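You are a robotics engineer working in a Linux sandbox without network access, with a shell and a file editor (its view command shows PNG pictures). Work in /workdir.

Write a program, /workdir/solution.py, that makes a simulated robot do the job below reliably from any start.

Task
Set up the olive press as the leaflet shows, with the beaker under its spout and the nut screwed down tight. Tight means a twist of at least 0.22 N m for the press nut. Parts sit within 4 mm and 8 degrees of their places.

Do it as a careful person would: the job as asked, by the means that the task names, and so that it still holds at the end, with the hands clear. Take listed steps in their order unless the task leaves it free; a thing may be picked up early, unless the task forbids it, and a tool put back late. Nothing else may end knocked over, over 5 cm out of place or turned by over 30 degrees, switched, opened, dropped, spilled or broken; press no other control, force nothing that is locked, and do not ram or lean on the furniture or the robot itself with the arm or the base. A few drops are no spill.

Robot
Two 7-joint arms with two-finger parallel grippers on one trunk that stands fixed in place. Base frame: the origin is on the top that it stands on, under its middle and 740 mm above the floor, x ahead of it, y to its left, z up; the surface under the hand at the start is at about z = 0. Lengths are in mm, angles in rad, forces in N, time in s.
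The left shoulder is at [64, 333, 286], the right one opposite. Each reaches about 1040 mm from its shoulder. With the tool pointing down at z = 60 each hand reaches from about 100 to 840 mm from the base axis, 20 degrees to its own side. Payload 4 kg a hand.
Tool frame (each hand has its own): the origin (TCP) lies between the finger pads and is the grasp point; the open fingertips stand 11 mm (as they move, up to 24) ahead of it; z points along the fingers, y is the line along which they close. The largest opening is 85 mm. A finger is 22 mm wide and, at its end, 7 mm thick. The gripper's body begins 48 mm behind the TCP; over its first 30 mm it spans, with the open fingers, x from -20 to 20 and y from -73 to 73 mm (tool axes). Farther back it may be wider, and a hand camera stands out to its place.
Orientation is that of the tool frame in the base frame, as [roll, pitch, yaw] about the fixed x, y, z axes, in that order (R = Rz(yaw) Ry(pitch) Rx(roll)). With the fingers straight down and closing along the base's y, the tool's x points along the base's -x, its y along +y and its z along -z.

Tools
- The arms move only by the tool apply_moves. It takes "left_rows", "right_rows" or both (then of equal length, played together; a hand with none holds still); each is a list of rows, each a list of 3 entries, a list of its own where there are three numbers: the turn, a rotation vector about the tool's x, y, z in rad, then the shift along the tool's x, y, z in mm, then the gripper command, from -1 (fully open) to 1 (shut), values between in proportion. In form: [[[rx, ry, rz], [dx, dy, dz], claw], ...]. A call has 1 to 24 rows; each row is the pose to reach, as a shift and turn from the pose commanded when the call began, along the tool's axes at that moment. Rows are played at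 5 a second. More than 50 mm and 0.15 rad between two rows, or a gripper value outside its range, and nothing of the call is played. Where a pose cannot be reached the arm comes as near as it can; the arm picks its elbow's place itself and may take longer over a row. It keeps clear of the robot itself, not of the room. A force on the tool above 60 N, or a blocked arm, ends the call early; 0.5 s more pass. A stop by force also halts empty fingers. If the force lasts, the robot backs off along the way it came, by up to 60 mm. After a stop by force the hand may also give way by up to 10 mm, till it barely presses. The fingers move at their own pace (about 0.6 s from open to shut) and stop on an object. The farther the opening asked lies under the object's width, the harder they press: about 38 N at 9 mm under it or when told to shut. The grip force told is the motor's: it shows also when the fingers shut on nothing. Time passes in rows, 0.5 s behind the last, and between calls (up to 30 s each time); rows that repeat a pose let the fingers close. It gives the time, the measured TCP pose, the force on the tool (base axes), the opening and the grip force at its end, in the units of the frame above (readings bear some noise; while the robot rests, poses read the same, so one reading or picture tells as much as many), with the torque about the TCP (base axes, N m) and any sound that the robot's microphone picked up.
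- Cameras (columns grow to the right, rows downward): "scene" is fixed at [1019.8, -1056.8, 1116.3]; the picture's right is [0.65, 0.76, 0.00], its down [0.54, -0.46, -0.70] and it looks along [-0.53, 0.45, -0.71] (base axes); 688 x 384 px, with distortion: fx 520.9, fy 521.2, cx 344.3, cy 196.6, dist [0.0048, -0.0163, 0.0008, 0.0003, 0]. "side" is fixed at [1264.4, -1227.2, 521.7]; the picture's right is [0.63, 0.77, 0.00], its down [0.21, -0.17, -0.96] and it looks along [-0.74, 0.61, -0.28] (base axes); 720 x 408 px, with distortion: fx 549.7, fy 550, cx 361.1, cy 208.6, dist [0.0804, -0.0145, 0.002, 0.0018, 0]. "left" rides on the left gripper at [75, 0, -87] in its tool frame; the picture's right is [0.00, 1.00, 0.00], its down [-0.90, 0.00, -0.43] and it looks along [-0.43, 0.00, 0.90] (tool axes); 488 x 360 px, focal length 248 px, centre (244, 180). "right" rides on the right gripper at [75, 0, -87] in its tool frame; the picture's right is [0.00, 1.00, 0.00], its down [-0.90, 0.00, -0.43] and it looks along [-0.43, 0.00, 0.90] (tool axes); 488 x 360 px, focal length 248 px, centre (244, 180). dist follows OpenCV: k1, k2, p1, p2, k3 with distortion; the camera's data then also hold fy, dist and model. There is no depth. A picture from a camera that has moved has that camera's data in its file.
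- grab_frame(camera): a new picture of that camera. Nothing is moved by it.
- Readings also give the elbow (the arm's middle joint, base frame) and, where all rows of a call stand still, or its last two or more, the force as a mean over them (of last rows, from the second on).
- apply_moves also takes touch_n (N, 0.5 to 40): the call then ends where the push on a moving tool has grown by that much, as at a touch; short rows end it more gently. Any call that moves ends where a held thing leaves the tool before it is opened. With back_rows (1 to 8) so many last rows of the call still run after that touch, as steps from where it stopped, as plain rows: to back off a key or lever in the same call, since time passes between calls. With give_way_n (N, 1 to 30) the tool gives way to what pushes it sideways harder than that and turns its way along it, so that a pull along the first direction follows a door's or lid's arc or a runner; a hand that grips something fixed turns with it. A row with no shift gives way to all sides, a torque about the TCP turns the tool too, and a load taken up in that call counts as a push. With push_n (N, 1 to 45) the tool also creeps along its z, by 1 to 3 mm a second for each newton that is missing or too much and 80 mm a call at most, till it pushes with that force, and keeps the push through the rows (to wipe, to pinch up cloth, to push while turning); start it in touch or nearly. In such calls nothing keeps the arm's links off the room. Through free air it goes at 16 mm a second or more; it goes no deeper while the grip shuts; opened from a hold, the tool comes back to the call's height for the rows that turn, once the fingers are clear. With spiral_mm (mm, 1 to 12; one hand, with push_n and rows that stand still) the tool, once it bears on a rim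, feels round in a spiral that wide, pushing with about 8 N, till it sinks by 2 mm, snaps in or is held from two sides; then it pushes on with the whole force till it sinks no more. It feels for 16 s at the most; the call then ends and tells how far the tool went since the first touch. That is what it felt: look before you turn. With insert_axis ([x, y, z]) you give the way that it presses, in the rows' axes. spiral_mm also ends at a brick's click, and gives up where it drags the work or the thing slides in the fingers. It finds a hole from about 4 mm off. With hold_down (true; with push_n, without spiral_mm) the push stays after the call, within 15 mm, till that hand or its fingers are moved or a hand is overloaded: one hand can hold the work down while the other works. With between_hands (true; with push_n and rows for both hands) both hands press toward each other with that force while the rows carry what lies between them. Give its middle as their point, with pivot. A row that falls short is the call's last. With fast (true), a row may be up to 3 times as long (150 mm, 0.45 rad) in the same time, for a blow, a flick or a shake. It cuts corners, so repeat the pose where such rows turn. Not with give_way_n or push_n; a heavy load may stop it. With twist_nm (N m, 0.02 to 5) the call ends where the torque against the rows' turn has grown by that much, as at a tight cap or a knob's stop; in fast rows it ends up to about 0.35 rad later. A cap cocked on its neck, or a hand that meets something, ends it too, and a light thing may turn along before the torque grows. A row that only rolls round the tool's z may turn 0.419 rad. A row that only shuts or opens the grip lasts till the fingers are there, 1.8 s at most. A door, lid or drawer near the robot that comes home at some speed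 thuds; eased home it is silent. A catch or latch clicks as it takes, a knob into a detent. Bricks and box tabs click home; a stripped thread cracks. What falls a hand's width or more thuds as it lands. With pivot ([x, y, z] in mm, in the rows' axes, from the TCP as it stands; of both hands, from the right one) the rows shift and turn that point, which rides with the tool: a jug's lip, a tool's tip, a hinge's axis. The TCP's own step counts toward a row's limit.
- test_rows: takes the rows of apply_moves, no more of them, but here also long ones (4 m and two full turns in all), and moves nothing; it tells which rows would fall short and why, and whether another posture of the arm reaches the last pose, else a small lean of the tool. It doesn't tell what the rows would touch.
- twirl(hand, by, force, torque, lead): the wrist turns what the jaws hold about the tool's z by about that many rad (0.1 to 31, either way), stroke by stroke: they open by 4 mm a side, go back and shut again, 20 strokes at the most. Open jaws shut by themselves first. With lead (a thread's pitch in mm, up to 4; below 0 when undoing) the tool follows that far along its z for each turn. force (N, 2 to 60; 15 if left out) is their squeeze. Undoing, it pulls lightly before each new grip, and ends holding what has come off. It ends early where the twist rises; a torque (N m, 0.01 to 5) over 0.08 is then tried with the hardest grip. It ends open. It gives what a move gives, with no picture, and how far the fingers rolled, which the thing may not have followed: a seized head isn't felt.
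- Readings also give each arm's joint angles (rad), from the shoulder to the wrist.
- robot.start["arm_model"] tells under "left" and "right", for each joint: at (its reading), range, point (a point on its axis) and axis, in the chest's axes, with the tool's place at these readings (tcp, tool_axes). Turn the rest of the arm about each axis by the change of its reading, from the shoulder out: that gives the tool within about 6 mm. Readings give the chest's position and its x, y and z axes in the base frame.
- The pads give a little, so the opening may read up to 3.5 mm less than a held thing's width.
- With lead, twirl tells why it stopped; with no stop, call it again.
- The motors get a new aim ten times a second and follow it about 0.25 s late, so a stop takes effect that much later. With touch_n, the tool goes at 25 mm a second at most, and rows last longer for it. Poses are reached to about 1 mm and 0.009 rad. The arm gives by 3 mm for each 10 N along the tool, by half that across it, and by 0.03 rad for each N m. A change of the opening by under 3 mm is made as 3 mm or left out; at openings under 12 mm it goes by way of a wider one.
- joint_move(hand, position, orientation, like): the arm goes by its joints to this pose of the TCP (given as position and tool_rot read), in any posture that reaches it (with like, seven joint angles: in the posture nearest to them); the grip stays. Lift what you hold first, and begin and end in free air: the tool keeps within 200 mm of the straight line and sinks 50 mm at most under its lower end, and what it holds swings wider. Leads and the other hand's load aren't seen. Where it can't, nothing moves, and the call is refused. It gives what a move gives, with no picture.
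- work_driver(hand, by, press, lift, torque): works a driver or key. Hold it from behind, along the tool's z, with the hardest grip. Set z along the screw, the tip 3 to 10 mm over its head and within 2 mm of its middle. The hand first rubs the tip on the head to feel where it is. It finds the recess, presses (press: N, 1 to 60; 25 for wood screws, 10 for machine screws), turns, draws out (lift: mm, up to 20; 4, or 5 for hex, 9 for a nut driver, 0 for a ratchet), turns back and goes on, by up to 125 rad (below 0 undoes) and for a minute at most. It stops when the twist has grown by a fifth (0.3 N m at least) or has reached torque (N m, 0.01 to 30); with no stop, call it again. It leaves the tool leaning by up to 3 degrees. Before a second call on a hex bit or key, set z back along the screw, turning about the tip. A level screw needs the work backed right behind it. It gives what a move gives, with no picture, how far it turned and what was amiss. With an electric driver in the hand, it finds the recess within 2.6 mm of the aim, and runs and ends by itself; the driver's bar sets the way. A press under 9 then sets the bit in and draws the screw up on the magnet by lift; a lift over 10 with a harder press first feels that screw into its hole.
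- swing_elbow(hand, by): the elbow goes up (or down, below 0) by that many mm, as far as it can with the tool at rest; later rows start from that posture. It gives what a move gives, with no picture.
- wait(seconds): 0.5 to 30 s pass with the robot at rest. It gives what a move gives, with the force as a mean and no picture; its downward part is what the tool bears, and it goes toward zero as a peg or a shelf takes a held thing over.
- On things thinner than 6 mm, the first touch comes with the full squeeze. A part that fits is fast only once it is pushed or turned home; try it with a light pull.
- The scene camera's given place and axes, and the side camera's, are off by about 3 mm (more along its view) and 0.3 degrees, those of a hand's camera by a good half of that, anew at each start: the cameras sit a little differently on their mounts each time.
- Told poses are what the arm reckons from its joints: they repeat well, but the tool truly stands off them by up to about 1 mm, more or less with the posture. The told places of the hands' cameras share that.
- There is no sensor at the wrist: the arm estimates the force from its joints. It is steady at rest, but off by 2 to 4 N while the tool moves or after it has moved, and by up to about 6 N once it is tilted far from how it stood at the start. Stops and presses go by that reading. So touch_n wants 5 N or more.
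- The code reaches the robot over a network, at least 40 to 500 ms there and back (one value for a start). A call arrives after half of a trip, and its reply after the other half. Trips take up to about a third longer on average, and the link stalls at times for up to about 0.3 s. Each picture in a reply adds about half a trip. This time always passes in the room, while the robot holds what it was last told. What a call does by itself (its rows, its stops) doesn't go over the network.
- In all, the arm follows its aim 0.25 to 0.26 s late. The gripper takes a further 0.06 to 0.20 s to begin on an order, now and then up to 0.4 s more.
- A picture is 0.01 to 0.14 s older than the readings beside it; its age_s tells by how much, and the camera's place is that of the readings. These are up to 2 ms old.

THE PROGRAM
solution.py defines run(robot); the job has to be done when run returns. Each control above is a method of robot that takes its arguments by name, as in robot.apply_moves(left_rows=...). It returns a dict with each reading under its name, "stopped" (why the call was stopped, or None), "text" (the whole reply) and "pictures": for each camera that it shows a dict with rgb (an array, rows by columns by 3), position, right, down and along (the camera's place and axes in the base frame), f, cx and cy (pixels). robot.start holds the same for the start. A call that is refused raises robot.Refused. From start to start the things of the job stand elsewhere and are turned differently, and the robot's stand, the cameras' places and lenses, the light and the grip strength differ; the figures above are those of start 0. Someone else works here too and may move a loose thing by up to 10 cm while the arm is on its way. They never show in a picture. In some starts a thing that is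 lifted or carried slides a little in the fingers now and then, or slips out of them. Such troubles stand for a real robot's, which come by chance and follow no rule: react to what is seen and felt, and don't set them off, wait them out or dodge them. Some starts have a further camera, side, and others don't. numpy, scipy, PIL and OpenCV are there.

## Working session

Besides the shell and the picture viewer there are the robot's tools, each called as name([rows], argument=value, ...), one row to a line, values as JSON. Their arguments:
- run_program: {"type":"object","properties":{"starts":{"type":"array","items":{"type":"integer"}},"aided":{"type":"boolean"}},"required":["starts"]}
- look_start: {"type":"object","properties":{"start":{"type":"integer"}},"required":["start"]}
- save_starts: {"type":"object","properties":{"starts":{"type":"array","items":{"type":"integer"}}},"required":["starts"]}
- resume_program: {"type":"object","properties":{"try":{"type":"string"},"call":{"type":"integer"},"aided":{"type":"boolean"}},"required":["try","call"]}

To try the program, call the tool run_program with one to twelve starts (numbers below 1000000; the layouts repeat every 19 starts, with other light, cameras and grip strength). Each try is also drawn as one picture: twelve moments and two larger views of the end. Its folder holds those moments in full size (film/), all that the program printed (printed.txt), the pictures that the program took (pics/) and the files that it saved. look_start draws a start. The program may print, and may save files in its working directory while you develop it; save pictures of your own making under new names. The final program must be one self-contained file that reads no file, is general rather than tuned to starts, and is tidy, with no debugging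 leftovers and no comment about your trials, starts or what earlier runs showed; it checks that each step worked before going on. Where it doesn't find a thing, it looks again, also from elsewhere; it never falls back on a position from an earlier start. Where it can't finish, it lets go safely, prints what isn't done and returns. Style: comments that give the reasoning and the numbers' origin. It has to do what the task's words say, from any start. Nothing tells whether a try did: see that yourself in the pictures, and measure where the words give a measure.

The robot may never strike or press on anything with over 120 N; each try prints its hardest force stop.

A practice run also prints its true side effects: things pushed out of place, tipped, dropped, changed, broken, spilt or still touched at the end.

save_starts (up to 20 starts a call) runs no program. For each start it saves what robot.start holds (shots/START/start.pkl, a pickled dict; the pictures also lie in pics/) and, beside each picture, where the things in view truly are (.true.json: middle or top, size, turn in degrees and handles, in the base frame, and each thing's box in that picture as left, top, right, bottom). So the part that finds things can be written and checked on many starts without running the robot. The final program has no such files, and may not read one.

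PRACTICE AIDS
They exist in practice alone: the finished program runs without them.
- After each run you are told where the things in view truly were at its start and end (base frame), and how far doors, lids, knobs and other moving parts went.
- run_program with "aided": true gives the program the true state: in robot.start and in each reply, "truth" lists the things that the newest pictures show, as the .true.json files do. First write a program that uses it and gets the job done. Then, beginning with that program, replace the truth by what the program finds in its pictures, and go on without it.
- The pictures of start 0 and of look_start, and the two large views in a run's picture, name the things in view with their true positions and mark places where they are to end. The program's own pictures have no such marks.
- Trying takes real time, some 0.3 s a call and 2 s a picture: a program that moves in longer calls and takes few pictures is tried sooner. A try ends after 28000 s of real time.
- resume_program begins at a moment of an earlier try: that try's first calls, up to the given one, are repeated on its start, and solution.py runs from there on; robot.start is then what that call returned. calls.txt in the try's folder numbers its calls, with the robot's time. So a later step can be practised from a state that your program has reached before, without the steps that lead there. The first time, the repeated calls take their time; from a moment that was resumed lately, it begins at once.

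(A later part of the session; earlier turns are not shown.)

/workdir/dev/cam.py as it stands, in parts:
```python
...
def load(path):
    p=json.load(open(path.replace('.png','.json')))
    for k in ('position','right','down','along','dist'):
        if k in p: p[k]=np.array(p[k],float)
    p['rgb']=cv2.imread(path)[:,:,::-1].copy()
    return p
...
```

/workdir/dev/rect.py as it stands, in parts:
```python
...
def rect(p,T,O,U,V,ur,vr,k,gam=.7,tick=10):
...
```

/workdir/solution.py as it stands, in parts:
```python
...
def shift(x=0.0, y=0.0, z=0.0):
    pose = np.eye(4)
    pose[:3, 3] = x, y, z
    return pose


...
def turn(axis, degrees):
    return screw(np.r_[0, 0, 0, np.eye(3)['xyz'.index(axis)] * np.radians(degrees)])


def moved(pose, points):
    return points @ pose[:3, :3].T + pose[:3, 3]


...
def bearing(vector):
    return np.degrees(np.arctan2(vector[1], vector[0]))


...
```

run_program(starts=[1,2,4,6,8,9,12,13,15,18])

```text
start 1: the program ran to its end; ended at 72 s after 51 calls; force stops 0; side effects: none; picture: runs/007_start1/film.png
truly, at the start (base frame, mm): oil beaker middle [183.0, -697.0, 23.0], turned 90.0 degrees; filled press mat middle [428.0, -511.0, 12.0], turned 106.0 degrees; filled press mat middle [439.0, -688.0, 12.0], turned 97.0 degrees; basket half middle [206.0, -525.0, 40.0], turned 91.0 degrees; basket staple middle [302.0, -522.0, 37.0], turned 105.0 degrees; half plate middle [466.0, -98.0, 16.0], turned 97.0 degrees; basket half middle [155.0, -71.0, 40.0], turned 93.0 degrees; basket staple middle [288.0, -467.0, 37.0], turned 105.0 degrees; half plate middle [445.0, 58.0, 16.0], turned 85.0 degrees; press block middle [335.0, -157.0, 12.0], turned 80.0 degrees; press block middle [309.0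, -80.0, 12.0], turned 86.0 degrees; press block middle [325.0, -18.0, 12.0], turned 93.0 degrees; press block middle [269.0, 41.0, 12.0], turned 111.0 degrees; thrust disc middle [279.0, -705.0, 9.0], turned 83.0 degrees; press nut middle [286.0, 148.0, 11.0], turned 172.0 degrees; staple rest middle [295.0, -495.0, 20.0], turned 105.0 degrees
truly, at the end (base frame, mm): oil beaker middle [183.0, -697.0, 23.0], turned 90.0 degrees; filled press mat middle [428.0, -511.0, 12.0], turned 106.0 degrees; filled press mat middle [439.0, -688.0, 12.0], turned 97.0 degrees; basket half middle [206.0, -525.0, 40.0], turned 91.0 degrees; basket staple middle [302.0, -522.0, 37.0], turned 105.0 degrees; half plate middle [466.0, -98.0, 16.0], turned 97.0 degrees; basket half middle [155.0, -71.0, 40.0], turned 93.0 degrees; basket staple middle [288.0, -467.0, 37.0], turned 105.0 degrees; half plate middle [445.0, 58.0, 16.0], turned 85.0 degrees; press block middle [335.0, -157.0, 12.0], turned 80.0 degrees; press block middle [309.0, -80.0, 12.0], turned 86.0 degrees; press block middle [325.0, -18.0, 12.0], turned 93.0 degrees; press block middle [269.0, 41.0, 12.0], turned 111.0 degrees; thrust disc middle [279.0, -705.0, 9.0], turned 83.0 degrees; press nut middle [286.0, 148.0, 11.0], turned 172.0 degrees; staple rest middle [295.0, -495.0, 20.0], turned 105.0 degrees
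p cannot (np.float64(671.6577670647983), np.float64(83.25643563315298), np.float64(-119.97373171964064)) left hand would fall short: row 16, 17, 18, 19, 20, 21, 22, 23, 24 (row 16: the arm would meet the other arm; short by 6.0 mm and 0.157 rad; another posture of the arm reaches the last pose)
0.62

start 2: the program ran to its end; ended at 80 s after 52 calls; force stops 0; side effects: none; picture: runs/007_start2/film.png
truly, at the start (base frame, mm): oil beaker middle [183.0, -680.0, 23.0], turned 94.0 degrees; filled press mat middle [428.0, -504.0, 12.0], turned 91.0 degrees; filled press mat middle [426.0, -667.0, 12.0], turned 108.0 degrees; basket half middle [216.0, -515.0, 40.0], turned 84.0 degrees; basket staple middle [310.0, -533.0, 37.0], turned 91.0 degrees; half plate middle [431.0, -98.0, 16.0], turned 80.0 degrees; basket half middle [185.0, -45.0, 40.0], turned 67.0 degrees; basket staple middle [309.0, -477.0, 37.0], turned 91.0 degrees; half plate middle [423.0, 74.0, 16.0], turned 94.0 degrees; press block middle [316.0, -136.0, 12.0], turned 112.0 degrees; press block middle [311.0, -69.0, 12.0], turned 96.0 degrees; press block middle [329.0, -23.0, 12.0], turned 92.0 degrees; press block middle [320.0, 25.0, 12.0], turned 88.0 degrees; thrust disc middle [288.0, -696.0, 9.0], turned 70.0 degrees; press nut middle [299.0, 106.0, 11.0], turned 165.0 degrees; staple rest middle [310.0, -505.0, 20.0], turned 91.0 degrees
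truly, at the end (base frame, mm): oil beaker middle [183.0, -680.0, 23.0], turned 94.0 degrees; filled press mat middle [428.0, -504.0, 12.0], turned 91.0 degrees; filled press mat middle [426.0, -667.0, 12.0], turned 108.0 degrees; basket half middle [216.0, -515.0, 40.0], turned 84.0 degrees; basket staple middle [310.0, -533.0, 37.0], turned 91.0 degrees; half plate middle [431.0, -98.0, 16.0], turned 80.0 degrees; basket half middle [185.0, -45.0, 40.0], turned 67.0 degrees; basket staple middle [309.0, -477.0, 37.0], turned 91.0 degrees; half plate middle [423.0, 74.0, 16.0], turned 94.0 degrees; press block middle [316.0, -136.0, 12.0], turned 112.0 degrees; press block middle [311.0, -69.0, 12.0], turned 96.0 degrees; press block middle [329.0, -23.0, 12.0], turned 92.0 degrees; press block middle [320.0, 25.0, 12.0], turned 88.0 degrees; thrust disc middle [288.0, -696.0, 9.0], turned 70.0 degrees; press nut middle [299.0, 106.0, 11.0], turned 165.0 degrees; staple rest middle [310.0, -505.0, 20.0], turned 91.0 degrees
p cannot (np.float64(671.7321667185789), np.float64(83.27897118204724), np.float64(-119.97944768560619)) left hand would fall short: row 16, 17, 18, 19, 20, 21, 22, 23, 24 (row 16: the arm would meet the other arm; short by 4.0 mm and 0.105 rad; another posture of the arm reaches the last pose)
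0.65

start 4: the program ran to its end; ended at 60 s after 51 calls; force stops 0; side effects: none; picture: runs/007_start4/film.png
truly, at the start (base frame, mm): oil beaker middle [185.0, -732.0, 23.0], turned 84.0 degrees; filled press mat middle [420.0, -526.0, 12.0], turned 85.0 degrees; filled press mat middle [443.0, -666.0, 12.0], turned 92.0 degrees; basket half middle [194.0, -523.0, 40.0], turned 89.0 degrees; basket staple middle [308.0, -529.0, 37.0], turned 102.0 degrees; half plate middle [445.0, -97.0, 16.0], turned 96.0 degrees; basket half middle [197.0, -73.0, 40.0], turned 74.0 degrees; basket staple middle [296.0, -474.0, 37.0], turned 102.0 degrees; half plate middle [450.0, 54.0, 16.0], turned 91.0 degrees; press block middle [340.0, -139.0, 12.0], turned 104.0 degrees; press block middle [331.0, -77.0, 12.0], turned 88.0 degrees; press block middle [322.0, -14.0, 12.0], turned 96.0 degrees; press block middle [325.0, 37.0, 12.0], turned 82.0 degrees; thrust disc middle [293.0, -636.0, 9.0], turned 104.0 degrees; press nut middle [247.0, 106.0, 11.0], turned 163.0 degrees; staple rest middle [302.0, -502.0, 20.0], turned 102.0 degrees
truly, at the end (base frame, mm): oil beaker middle [185.0, -732.0, 23.0], turned 84.0 degrees; filled press mat middle [420.0, -526.0, 12.0], turned 85.0 degrees; filled press mat middle [443.0, -666.0, 12.0], turned 92.0 degrees; basket half middle [194.0, -523.0, 40.0], turned 89.0 degrees; basket staple middle [308.0, -529.0, 37.0], turned 102.0 degrees; half plate middle [445.0, -97.0, 16.0], turned 96.0 degrees; basket half middle [197.0, -73.0, 40.0], turned 74.0 degrees; basket staple middle [296.0, -474.0, 37.0], turned 102.0 degrees; half plate middle [450.0, 54.0, 16.0], turned 91.0 degrees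; press block middle [340.0, -139.0, 12.0], turned 104.0 degrees; press block middle [331.0, -77.0, 12.0], turned 88.0 degrees; press block middle [322.0, -14.0, 12.0], turned 96.0 degrees; press block middle [325.0, 37.0, 12.0], turned 82.0 degrees; thrust disc middle [293.0, -636.0, 9.0], turned 104.0 degrees; press nut middle [247.0, 106.0, 11.0], turned 163.0 degrees; staple rest middle [302.0, -502.0, 20.0], turned 102.0 degrees
p cannot (np.float64(671.870769232122), np.float64(83.30292879540966), np.float64(-119.98761974658215)) left hand would fall short: row 16, 17, 18, 19, 20, 21, 22, 23, 24 (row 16: the arm would meet the other arm; short by 6.0 mm and 0.14 rad; another posture of the arm reaches the last pose)
1.02

start 6: the program ran to its end; ended at 73 s after 51 calls; force stops 0; side effects: none; picture: runs/007_start6/film.png
truly, at the start (base frame, mm): oil beaker middle [171.0, -681.0, 23.0], turned 79.0 degrees; filled press mat middle [428.0, -492.0, 12.0], turned 97.0 degrees; filled press mat middle [431.0, -673.0, 12.0], turned 92.0 degrees; basket half middle [185.0, -530.0, 40.0], turned 85.0 degrees; basket staple middle [286.0, -573.0, 37.0], turned 97.0 degrees; half plate middle [448.0, -102.0, 16.0], turned 94.0 degrees; basket half middle [141.0, -104.0, 40.0], turned 61.0 degrees; basket staple middle [280.0, -518.0, 37.0], turned 97.0 degrees; half plate middle [454.0, 91.0, 16.0], turned 92.0 degrees; press block middle [319.0, -134.0, 12.0], turned 72.0 degrees; press block middle [299.0, -66.0, 12.0], turned 81.0 degrees; press block middle [302.0, -7.0, 12.0], turned 91.0 degrees; press block middle [303.0, 47.0, 12.0], turned 92.0 degrees; thrust disc middle [273.0, -718.0, 9.0], turned 101.0 degrees; press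 nut middle [293.0, 108.0, 11.0], turned 166.0 degrees; staple rest middle [283.0, -545.0, 20.0], turned 97.0 degrees
truly, at the end (base frame, mm): oil beaker middle [171.0, -681.0, 23.0], turned 79.0 degrees; filled press mat middle [428.0, -492.0, 12.0], turned 97.0 degrees; filled press mat middle [431.0, -673.0, 12.0], turned 92.0 degrees; basket half middle [185.0, -530.0, 40.0], turned 85.0 degrees; basket staple middle [286.0, -573.0, 37.0], turned 97.0 degrees; half plate middle [448.0, -102.0, 16.0], turned 94.0 degrees; basket half middle [141.0, -104.0, 40.0], turned 61.0 degrees; basket staple middle [280.0, -518.0, 37.0], turned 97.0 degrees; half plate middle [454.0, 91.0, 16.0], turned 92.0 degrees; press block middle [319.0, -134.0, 12.0], turned 72.0 degrees; press block middle [299.0, -66.0, 12.0], turned 81.0 degrees; press block middle [302.0, -7.0, 12.0], turned 91.0 degrees; press block middle [303.0, 47.0, 12.0], turned 92.0 degrees; thrust disc middle [273.0, -718.0, 9.0], turned 101.0 degrees; press nut middle [293.0, 108.0, 11.0], turned 166.0 degrees; staple rest middle [283.0, -545.0, 20.0], turned 97.0 degrees
p cannot (np.float64(671.9190172082835), np.float64(83.32096178287222), np.float64(-119.99179669505969)) left hand would fall short: row 17, 18, 19, 20, 21, 22, 23, 24 (row 17: the arm would meet the other arm; short by 5.0 mm and 0.14 rad; another posture of the arm reaches the last pose)
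0.85

start 8: the program ran to its end; ended at 62 s after 52 calls; force stops 0; side effects: none; picture: runs/007_start8/film.png
truly, at the start (base frame, mm): oil beaker middle [65.0, -743.0, 23.0], turned 88.0 degrees; filled press mat middle [440.0, -573.0, 12.0], turned 92.0 degrees; filled press mat middle [435.0, -736.0, 12.0], turned 85.0 degrees; basket half middle [142.0, -599.0, 40.0], turned 85.0 degrees; basket staple middle [313.0, -572.0, 37.0], turned 95.0 degrees; half plate middle [451.0, -160.0, 16.0], turned 91.0 degrees; basket half middle [156.0, -106.0, 40.0], turned 77.0 degrees; basket staple middle [308.0, -516.0, 37.0], turned 95.0 degrees; half plate middle [440.0, 13.0, 16.0], turned 99.0 degrees; press block middle [303.0, -203.0, 12.0], turned 102.0 degrees; press block middle [281.0, -127.0, 12.0], turned 68.0 degrees; press block middle [319.0, -71.0, 12.0], turned 90.0 degrees; press block middle [288.0, -11.0, 12.0], turned 77.0 degrees; thrust disc middle [302.0, -778.0, 9.0], turned 94.0 degrees; press nut middle [226.0, 99.0, 11.0], turned 149.0 degrees; staple rest middle [311.0, -544.0, 20.0], turned 95.0 degrees
truly, at the end (base frame, mm): oil beaker middle [65.0, -743.0, 23.0], turned 88.0 degrees; filled press mat middle [440.0, -573.0, 12.0], turned 92.0 degrees; filled press mat middle [435.0, -736.0, 12.0], turned 85.0 degrees; basket half middle [142.0, -599.0, 40.0], turned 85.0 degrees; basket staple middle [313.0, -572.0, 37.0], turned 95.0 degrees; half plate middle [451.0, -160.0, 16.0], turned 91.0 degrees; basket half middle [156.0, -106.0, 40.0], turned 77.0 degrees; basket staple middle [308.0, -516.0, 37.0], turned 95.0 degrees; half plate middle [440.0, 13.0, 16.0], turned 99.0 degrees;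 press block middle [303.0, -203.0, 12.0], turned 102.0 degrees; press block middle [281.0, -127.0, 12.0], turned 68.0 degrees; press block middle [319.0, -71.0, 12.0], turned 90.0 degrees; press block middle [288.0, -11.0, 12.0], turned 77.0 degrees; thrust disc middle [302.0, -778.0, 9.0], turned 94.0 degrees; press nut middle [226.0, 99.0, 11.0], turned 149.0 degrees; staple rest middle [311.0, -544.0, 20.0], turned 95.0 degrees
p cannot (np.float64(671.6095300998109), np.float64(83.23842176266042), np.float64(-119.96955792537706)) left hand would fall short: row 17, 18, 19, 20, 21, 22, 23, 24 (row 17: the arm would meet the other arm; short by 5.0 mm and 0.122 rad; another posture of the arm reaches the last pose)
0.92

start 9: the program ran to its end; ended at 82 s after 54 calls; force stops 0; side effects: none; picture: runs/007_start9/film.png
truly, at the start (base frame, mm): oil beaker middle [178.0, -736.0, 23.0], turned 64.0 degrees; filled press mat middle [437.0, -536.0, 12.0], turned 99.0 degrees; filled press mat middle [432.0, -734.0, 12.0], turned 85.0 degrees; basket half middle [174.0, -568.0, 40.0], turned 95.0 degrees; basket staple middle [296.0, -620.0, 37.0], turned 81.0 degrees; half plate middle [461.0, -134.0, 16.0], turned 96.0 degrees; basket half middle [119.0, -144.0, 40.0], turned 105.0 degrees; basket staple middle [305.0, -564.0, 37.0], turned 81.0 degrees; half plate middle [442.0, 35.0, 16.0], turned 81.0 degrees; press block middle [278.0, -187.0, 12.0], turned 70.0 degrees; press block middle [237.0, -123.0, 12.0], turned 85.0 degrees; press block middle [248.0, -57.0, 12.0], turned 88.0 degrees; press block middle [306.0, -15.0, 12.0], turned 90.0 degrees; thrust disc middle [280.0, -746.0, 9.0], turned 99.0 degrees; press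 nut middle [285.0, 62.0, 11.0], turned -154.0 degrees; leaflet middle [-42.0, -651.0, 133.0], turned 92.0 degrees
truly, at the end (base frame, mm): oil beaker middle [178.0, -736.0, 23.0], turned 64.0 degrees; filled press mat middle [437.0, -536.0, 12.0], turned 99.0 degrees; filled press mat middle [432.0, -734.0, 12.0], turned 85.0 degrees; basket half middle [174.0, -568.0, 40.0], turned 95.0 degrees; basket staple middle [296.0, -620.0, 37.0], turned 81.0 degrees; half plate middle [461.0, -134.0, 16.0], turned 96.0 degrees; basket half middle [119.0, -144.0, 40.0], turned 105.0 degrees; basket staple middle [305.0, -564.0, 37.0], turned 81.0 degrees; half plate middle [442.0, 35.0, 16.0], turned 81.0 degrees; press block middle [278.0, -187.0, 12.0], turned 70.0 degrees; press block middle [237.0, -123.0, 12.0], turned 85.0 degrees; press block middle [248.0, -57.0, 12.0], turned 88.0 degrees; press block middle [306.0, -15.0, 12.0], turned 90.0 degrees; thrust disc middle [280.0, -746.0, 9.0], turned 99.0 degrees; press nut middle [285.0, 62.0, 11.0], turned -154.0 degrees; staple rest middle [301.0, -592.0, 20.0], turned 81.0 degrees
0.63

start 12: the program ran to its end; ended at 72 s after 53 calls; force stops 0; side effects: none; picture: runs/007_start12/film.png
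truly, at the start (base frame, mm): oil beaker middle [203.0, -708.0, 23.0], turned 108.0 degrees; filled press mat middle [416.0, -511.0, 12.0], turned 89.0 degrees; filled press mat middle [426.0, -663.0, 12.0], turned 99.0 degrees; basket half middle [200.0, -525.0, 40.0], turned 87.0 degrees; basket staple middle [303.0, -536.0, 37.0], turned 98.0 degrees; half plate middle [442.0, -105.0, 16.0], turned 85.0 degrees; basket half middle [168.0, -35.0, 40.0], turned 113.0 degrees; basket staple middle [295.0, -481.0, 37.0], turned 98.0 degrees; half plate middle [464.0, 88.0, 16.0], turned 86.0 degrees; press block middle [319.0, -139.0, 12.0], turned 93.0 degrees; press block middle [300.0, -76.0, 12.0], turned 82.0 degrees; press block middle [327.0, -8.0, 12.0], turned 89.0 degrees; press block middle [314.0, 42.0, 12.0], turned 96.0 degrees; thrust disc middle [295.0, -718.0, 9.0], turned 92.0 degrees; press nut middle [231.0, 132.0, 11.0], turned -178.0 degrees; staple rest middle [299.0, -509.0, 20.0], turned 98.0 degrees
truly, at the end (base frame, mm): oil beaker middle [203.0, -708.0, 23.0], turned 108.0 degrees; filled press mat middle [416.0, -511.0, 12.0], turned 89.0 degrees; filled press mat middle [426.0, -663.0, 12.0], turned 99.0 degrees; basket half middle [200.0, -525.0, 40.0], turned 87.0 degrees; basket staple middle [303.0, -536.0, 37.0], turned 98.0 degrees; half plate middle [442.0, -105.0, 16.0], turned 85.0 degrees; basket half middle [168.0, -35.0, 40.0], turned 113.0 degrees; basket staple middle [295.0, -481.0, 37.0], turned 98.0 degrees; half plate middle [464.0, 88.0, 16.0], turned 86.0 degrees; press block middle [319.0, -139.0, 12.0], turned 93.0 degrees; press block middle [300.0, -76.0, 12.0], turned 82.0 degrees; press block middle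 [327.0, -8.0, 12.0], turned 89.0 degrees; press block middle [314.0, 42.0, 12.0], turned 96.0 degrees; thrust disc middle [295.0, -718.0, 9.0], turned 92.0 degrees; press nut middle [231.0, 132.0, 11.0], turned -178.0 degrees; staple rest middle [299.0, -509.0, 20.0], turned 98.0 degrees
1.01

start 13: the program ran to its end; ended at 82 s after 55 calls; force stops 0; side effects: none; picture: runs/007_start13/film.png
truly, at the start (base frame, mm): oil beaker middle [191.0, -696.0, 23.0], turned 101.0 degrees; filled press mat middle [416.0, -521.0, 12.0], turned 80.0 degrees; filled press mat middle [429.0, -687.0, 12.0], turned 100.0 degrees; basket half middle [208.0, -549.0, 40.0], turned 84.0 degrees; basket staple middle [306.0, -552.0, 37.0], turned 96.0 degrees; half plate middle [457.0, -96.0, 16.0], turned 99.0 degrees; basket half middle [200.0, -40.0, 40.0], turned 92.0 degrees; basket staple middle [301.0, -496.0, 37.0], turned 96.0 degrees; half plate middle [461.0, 95.0, 16.0], turned 79.0 degrees; press block middle [303.0, -155.0, 12.0], turned 78.0 degrees; press block middle [304.0, -72.0, 12.0], turned 94.0 degrees; press block middle [347.0, -25.0, 12.0], turned 83.0 degrees; press block middle [359.0, 24.0, 12.0], turned 84.0 degrees; thrust disc middle [289.0, -712.0, 9.0], turned 93.0 degrees; press nut middle [270.0, 128.0, 11.0], turned -151.0 degrees; leaflet middle [24.0, -671.0, 133.0], turned 88.0 degrees
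truly, at the end (base frame, mm): oil beaker middle [191.0, -696.0, 23.0], turned 101.0 degrees; filled press mat middle [416.0, -521.0, 12.0], turned 80.0 degrees; filled press mat middle [429.0, -687.0, 12.0], turned 100.0 degrees; basket half middle [208.0, -549.0, 40.0], turned 84.0 degrees; basket staple middle [306.0, -552.0, 37.0], turned 96.0 degrees; half plate middle [457.0, -96.0, 16.0], turned 99.0 degrees; basket half middle [200.0, -40.0, 40.0], turned 92.0 degrees; basket staple middle [301.0, -496.0, 37.0], turned 96.0 degrees; half plate middle [461.0, 95.0, 16.0], turned 79.0 degrees; press block middle [303.0, -155.0, 12.0], turned 78.0 degrees; press block middle [304.0, -72.0, 12.0], turned 94.0 degrees; press block middle [347.0, -25.0, 12.0], turned 83.0 degrees; press block middle [359.0, 24.0, 12.0], turned 84.0 degrees; thrust disc middle [289.0, -712.0, 9.0], turned 93.0 degrees; press nut middle [270.0, 128.0, 11.0], turned -151.0 degrees; staple rest middle [303.0, -524.0, 20.0], turned 96.0 degrees
0.95

start 15: the program ran to its end; ended at 73 s after 54 calls; force stops 0; side effects: none; picture: runs/007_start15/film.png
truly, at the start (base frame, mm): oil beaker middle [207.0, -715.0, 23.0], turned 86.0 degrees; filled press mat middle [407.0, -479.0, 12.0], turned 89.0 degrees; filled press mat middle [426.0, -648.0, 12.0], turned 103.0 degrees; basket half middle [173.0, -522.0, 40.0], turned 71.0 degrees; basket staple middle [285.0, -550.0, 37.0], turned 90.0 degrees; half plate middle [446.0, -116.0, 16.0], turned 86.0 degrees; basket half middle [162.0, -79.0, 40.0], turned 60.0 degrees; basket staple middle [285.0, -494.0, 37.0], turned 90.0 degrees; half plate middle [420.0, 58.0, 16.0], turned 101.0 degrees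; press block middle [301.0, -152.0, 12.0], turned 79.0 degrees; press block middle [318.0, -80.0, 12.0], turned 99.0 degrees; press block middle [299.0, -20.0, 12.0], turned 90.0 degrees; press block middle [294.0, 84.0, 12.0], turned 91.0 degrees; thrust disc middle [301.0, -645.0, 9.0], turned 89.0 degrees; press nut middle [168.0, 134.0, 11.0], turned 150.0 degrees; staple rest middle [285.0, -522.0, 20.0], turned 90.0 degrees
truly, at the end (base frame, mm): oil beaker middle [207.0, -715.0, 23.0], turned 86.0 degrees; filled press mat middle [407.0, -479.0, 12.0], turned 89.0 degrees; filled press mat middle [426.0, -648.0, 12.0], turned 103.0 degrees; basket half middle [173.0, -522.0, 40.0], turned 71.0 degrees; basket staple middle [285.0, -550.0, 37.0], turned 90.0 degrees; half plate middle [446.0, -116.0, 16.0], turned 86.0 degrees; basket half middle [162.0, -79.0, 40.0], turned 60.0 degrees; basket staple middle [285.0, -494.0, 37.0], turned 90.0 degrees; half plate middle [420.0, 58.0, 16.0], turned 101.0 degrees; press block middle [301.0, -152.0, 12.0], turned 79.0 degrees; press block middle [318.0, -80.0, 12.0], turned 99.0 degrees; press block middle [299.0, -20.0, 12.0], turned 90.0 degrees; press block middle [294.0, 84.0, 12.0], turned 91.0 degrees; thrust disc middle [301.0, -645.0, 9.0], turned 89.0 degrees; press nut middle [168.0, 134.0, 11.0], turned 150.0 degrees; staple rest middle [285.0, -522.0, 20.0], turned 90.0 degrees
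1.41

start 18: the program ran to its end; ended at 78 s after 53 calls; force stops 0; side effects: none; picture: runs/007_start18/film.png
truly, at the start (base frame, mm): oil beaker middle [194.0, -757.0, 23.0], turned 65.0 degrees; filled press mat middle [443.0, -569.0, 12.0], turned 93.0 degrees; filled press mat middle [440.0, -715.0, 12.0], turned 94.0 degrees; basket half middle [201.0, -591.0, 40.0], turned 78.0 degrees; basket staple middle [314.0, -593.0, 37.0], turned 92.0 degrees; half plate middle [431.0, -133.0, 16.0], turned 88.0 degrees; basket half middle [118.0, -127.0, 40.0], turned 109.0 degrees; basket staple middle [312.0, -537.0, 37.0], turned 92.0 degrees; half plate middle [443.0, 24.0, 16.0], turned 89.0 degrees; press block middle [339.0, -178.0, 12.0], turned 100.0 degrees; press block middle [268.0, -118.0, 12.0], turned 95.0 degrees; press block middle [309.0, -67.0, 12.0], turned 91.0 degrees; press block middle [312.0, 13.0, 12.0], turned 76.0 degrees; thrust disc middle [291.0, -771.0, 9.0], turned 87.0 degrees; press nut middle [166.0, 42.0, 11.0], turned -171.0 degrees; staple rest middle [313.0, -565.0, 20.0], turned 92.0 degrees
truly, at the end (base frame, mm): oil beaker middle [194.0, -757.0, 23.0], turned 65.0 degrees; filled press mat middle [443.0, -569.0, 12.0], turned 93.0 degrees; filled press mat middle [440.0, -715.0, 12.0], turned 94.0 degrees; basket half middle [201.0, -591.0, 40.0], turned 78.0 degrees; basket staple middle [314.0, -593.0, 37.0], turned 92.0 degrees; half plate middle [431.0, -133.0, 16.0], turned 88.0 degrees; basket half middle [118.0, -127.0, 40.0], turned 109.0 degrees; basket staple middle [312.0, -537.0, 37.0], turned 92.0 degrees; half plate middle [443.0, 24.0, 16.0], turned 89.0 degrees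; press block middle [339.0, -178.0, 12.0], turned 100.0 degrees; press block middle [268.0, -118.0, 12.0], turned 95.0 degrees; press block middle [309.0, -67.0, 12.0], turned 91.0 degrees; press block middle [312.0, 13.0, 12.0], turned 76.0 degrees; thrust disc middle [291.0, -771.0, 9.0], turned 87.0 degrees; press nut middle [166.0, 42.0, 11.0], turned -171.0 degrees; staple rest middle [313.0, -565.0, 20.0], turned 92.0 degrees
0.59
```

```bash
cd /workdir; ls runs
```

```text
002_start0
003_start0
004_start0
006_start0
007_start1
007_start12
007_start13
007_start15
007_start18
007_start2
007_start4
007_start6
007_start8
007_start9
```

```bash
cd /workdir; cat > dev/colv.py <<'E'
import sys,pickle,cv2,numpy as np
st,out=pickle.load(open(sys.argv[1]+'/col.pkl','rb'))
ims=[o['shot']['rgb'][:,:,::-1] for o in out]
while len(ims)%4: ims.append(ims[0]*0)
cv2.imwrite('/workdir/v/a.png',np.vstack([np.hstack(ims[i:i+4]) for i in range(0,len(ims),4)]))
E
python3 dev/colv.py runs/007_start8
```

```text
(no output)
```

View /workdir/v/a.png

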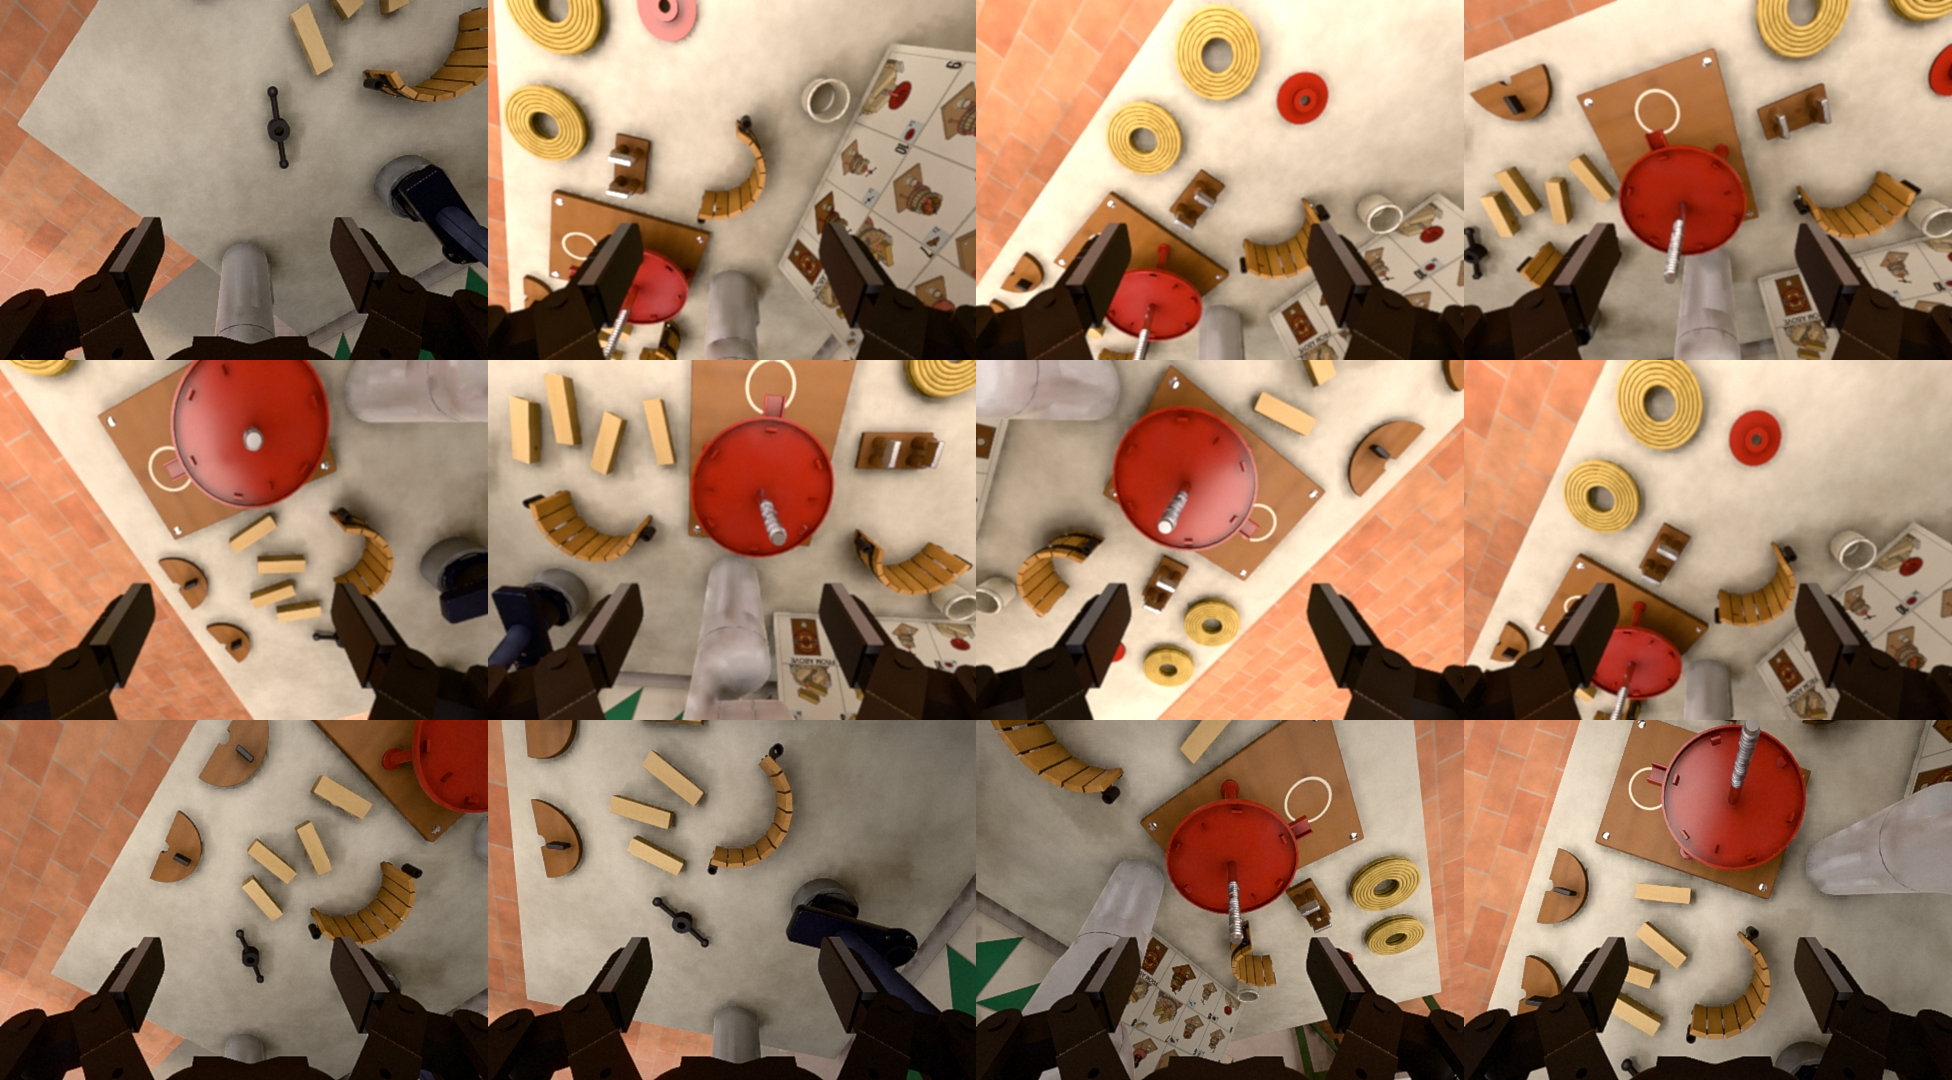

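```bash
cd /workdir; cat > dev/truth.py <<'E'
import sys;sys.path.insert(0,'/workdir')
import json,glob,pickle,numpy as np
from solution import shift,turn
N={'oil beaker':'beaker','filled press mat':'mat','basket half':'basket','basket staple':'staple','half plate':'plate','press block':'block','thrust disc':'disc','press nut':'nut','staple rest':'rest','leaflet':'leaflet'}
def conv(t):
    n=N[t['name']];c=t['centre'];y=t['yaw'];z=t['foot_top_z'][0] if 'foot_top_z' in t else 0
    T=shift(c[0],c[1],z)
    if n=='basket': return n,T@turn('z',y+90)@shift(-37)
    if n=='plate': return n,T@turn('z',y+90)@shift(-31.4)
    if n=='nut': return n,T@turn('z',y)
    return n,T@turn('z',y-90)
def truth(s):
    T={}
    for k in (s%19,s%19+19):
      for f in glob.glob(f'/workdir/shots/{k}/pics/*.true.json'):
        for t in json.load(open(f))['things']: T[(t['name'],tuple(t['centre']))]=t
    return [conv(t) for t in T.values()]
def cols():
    for d in sorted(glob.glob('/workdir/runs/00[67]_start*')):
        st,out=pickle.load(open(d+'/col.pkl','rb'));yield int(d.split('start')[1]),st,out
E
cat > dev/colst.py <<'E'
from truth import *
from solution import *
import collections
def eye(p):
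    T=shift(*p['position']);T[:3,:3]=np.array([p['right'],p['down'],p['along']]).T;return T
PT=dict(beaker=[(26.5,0,46),(-26.5,0,46),(0,26.5,46),(0,-26.5,46)],mat=[(39,0,23),(-39,0,23),(0,39,23),(0,-39,23)],basket=[(68,0,80),(52,43,80),(52,-43,80)],plate=[(20,30,12),(20,-30,12)],block=[(20,0,24),(-20,0,24)],disc=[(28,0,6),(-28,0,6),(0,28,6)],nut=[(12,0,22),(-12,0,22),(58,0,20)],rest=[(0,0,11),(15,0,11)],staple=[(0,0,46)])
D=collections.defaultdict(list)
for s,st,out in cols():
    tr=truth(s)
    for o in out:
        p=o['shot'];im=p['rgb'].astype(float);V=inv(eye(p));px=im[::4,::4].reshape(-1,3);mx=px.max(1)
        w=np.median(px[(mx>50)&(px.min(1)>.7*mx)],0)
        for n,T in tr:
            if n not in PT: continue
            C=moved(V@T,np.array(PT[n],float));u=(C[:,:2]/C[:,2:]*248.5+[243.5,179.5]).round().astype(int)
            if (u<3).any() or (u[:,0]>484).any() or (u[:,1]>205).any() or C[:,2].max()>520: continue
            c=np.median(im[u[:,1],u[:,0]],0)/w;a,b=(c[0]-c[1])/c.sum(),(c[1]-c[2])/c.sum()
            D[n].append((np.degrees(np.arctan2(b,a)),np.hypot(a,b),c.max()))
np.set_printoptions(suppress=True,precision=2,linewidth=160)
for n,v in D.items():
    v=np.array(v);print(n,len(v),*[np.percentile(v[:,i],[0,3,50,97,100]) for i in range(3)])
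print([ (s,[T[:2,3].round().tolist()+[round(bearing(T[:,0]))] for n,T in truth(s) if n=='leaflet']) for s in range(19)])
E
cd dev; python3 colst.py; cat rect.py; grep -l leaflet ../shots/*/pics/*.true.json | head -3; grep -h -o '{"name": "leaflet[^}]*}' ../shots/*/pics/*.true.json | head -3
```

```text
block 217 [54.22 56.44 60.01 64.46 69.39] [0.07 0.08 0.1  0.11 0.12] [1.05 1.12 1.29 1.54 1.73]
nut 16 [-144.34 -137.14  -98.97    5.04   46.43] [0.02 0.02 0.06 0.09 0.1 ] [0.2  0.21 0.3  0.44 0.48]
beaker 40 [-165.69 -160.76   53.39  146.82  155.58] [0.   0.   0.01 0.03 0.03] [0.61 0.66 1.06 1.34 1.42]
mat 106 [67.96 68.49 70.84 72.93 74.41] [0.12 0.13 0.16 0.22 0.27] [0.79 0.84 1.03 1.49 1.64]
staple 106 [-158.23 -125.45  -99.57   39.89   70.52] [0.01 0.01 0.03 0.06 0.18] [0.37 0.5  1.17 1.82 2.41]
disc 62 [-25.45 -11.07   7.77  12.5   12.71] [0.07 0.09 0.62 0.71 0.71] [0.74 0.75 0.86 1.39 1.54]
rest 53 [-114.51 -109.43   38.75   49.56   50.3 ] [0.   0.01 0.07 0.31 0.31] [0.49 0.5  0.7  1.58 1.7 ]
plate 69 [32.95 36.53 42.54 47.28 47.78] [0.14 0.14 0.19 0.24 0.25] [0.76 0.8  0.89 1.15 1.3 ]
basket 50 [45.   45.67 52.19 57.93 63.33] [0.1  0.11 0.16 0.24 0.27] [0.73 0.8  1.08 1.23 1.25]
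[(0, []), (1, []), (2, []), (3, []), (4, []), (5, [[-8.0, -646.0, 14]]), (6, []), (7, []), (8, []), (9, [[-42.0, -651.0, 2]]), (10, [[5.0, -707.0, 0]]), (11, [[-17.0, -624.0, -14]]), (12, []), (13, [[24.0, -671.0, -2]]), (14, []), (15, []), (16, []), (17, [[35.0, -674.0, 0]]), (18, [[-21.0, -680.0, -5]])]
from eng import *
def rect(p,T,O,U,V,ur,vr,k,gam=.7,tick=10):
    u=np.arange(ur[0],ur[1],1/k)+.5/k;v=np.arange(vr[1],vr[0],-1/k)-.5/k
    uu,vv=np.meshgrid(u,v);X=np.array(O)+uu.reshape(-1,1)*np.array(U)+vv.reshape(-1,1)*np.array(V)
    q=prj(p,ap(np.linalg.inv(T),X)).astype(np.float32).reshape(*uu.shape,2)
    im=cv2.remap(p['rgb'][:,:,::-1].copy(),q[...,0],q[...,1],cv2.INTER_CUBIC)
    im=((im/255.)**gam*255).astype(np.uint8)
    for a in range(int(np.ceil(ur[0]/tick))*tick,int(ur[1]),tick):
        x=int((a-ur[0])*k);cv2.putText(im,str(a),(x-8,12),0,.35,(0,255,255))
        for b in range(int(np.ceil(vr[0]/tick))*tick,int(vr[1]),tick):
            y=int((vr[1]-b)*k);im[y-1:y+1,x-1:x+1]=(0,255,0)
    for b in range(int(np.ceil(vr[0]/tick))*tick,int(vr[1]),tick): cv2.putText(im,str(b),(0,int((vr[1]-b)*k)+4),0,.35,(0,255,255))
    return im
../shots/13/pics/000_left.true.json
../shots/13/pics/000_right.true.json
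../shots/13/pics/000_scene.true.json
{"name": "leaflet", "centre": [24.0, -671.0, 133.0], "size": [420.0, 193.0, 265.0], "yaw": 88.0, "tilt": 0, "foot_top_z": [0.0, 265.0]}
{"name": "leaflet", "centre": [24.0, -671.0, 133.0], "size": [420.0, 193.0, 265.0], "yaw": 88.0, "tilt": 0, "foot_top_z": [0.0, 265.0], "box": [29, 0, 451, 83]}
{"name": "leaflet", "centre": [24.0, -671.0, 133.0], "size": [420.0, 193.0, 265.0], "yaw": 88.0, "tilt": 0, "foot_top_z": [0.0, 265.0], "box": [101, 120, 304, 325]}
```

```bash
cd /workdir/dev; cat > leafm.py <<'E'
from truth import *
from rect import rect
import cv2
ims=[]
for s,st,out in cols():
    if s not in (13,9): continue
    T=[T for n,T in truth(s) if n=='leaflet'][0]
    for p in ([st['pictures']['right']] if s==9 else [out[1]['shot']]):
        E=shift(*p['position']);E[:3,:3]=np.array([p['right'],p['down'],p['along']]).T
        q=dict(rgb=p['rgb'],f=248.5,c=np.array([243.5,179.5]))
        O=(T@shift(95,0,0))[:3,3];U=T[:3,1];V=T[:3,:3]@[-.5,0,.866]
        ims.append(rect(q,E,O,U,V,(-240,240),(-20,310),3,tick=20))
cv2.imwrite('/workdir/v/a.png',np.vstack(ims))
E
python3 leafm.py
```

```text
(no output)
```

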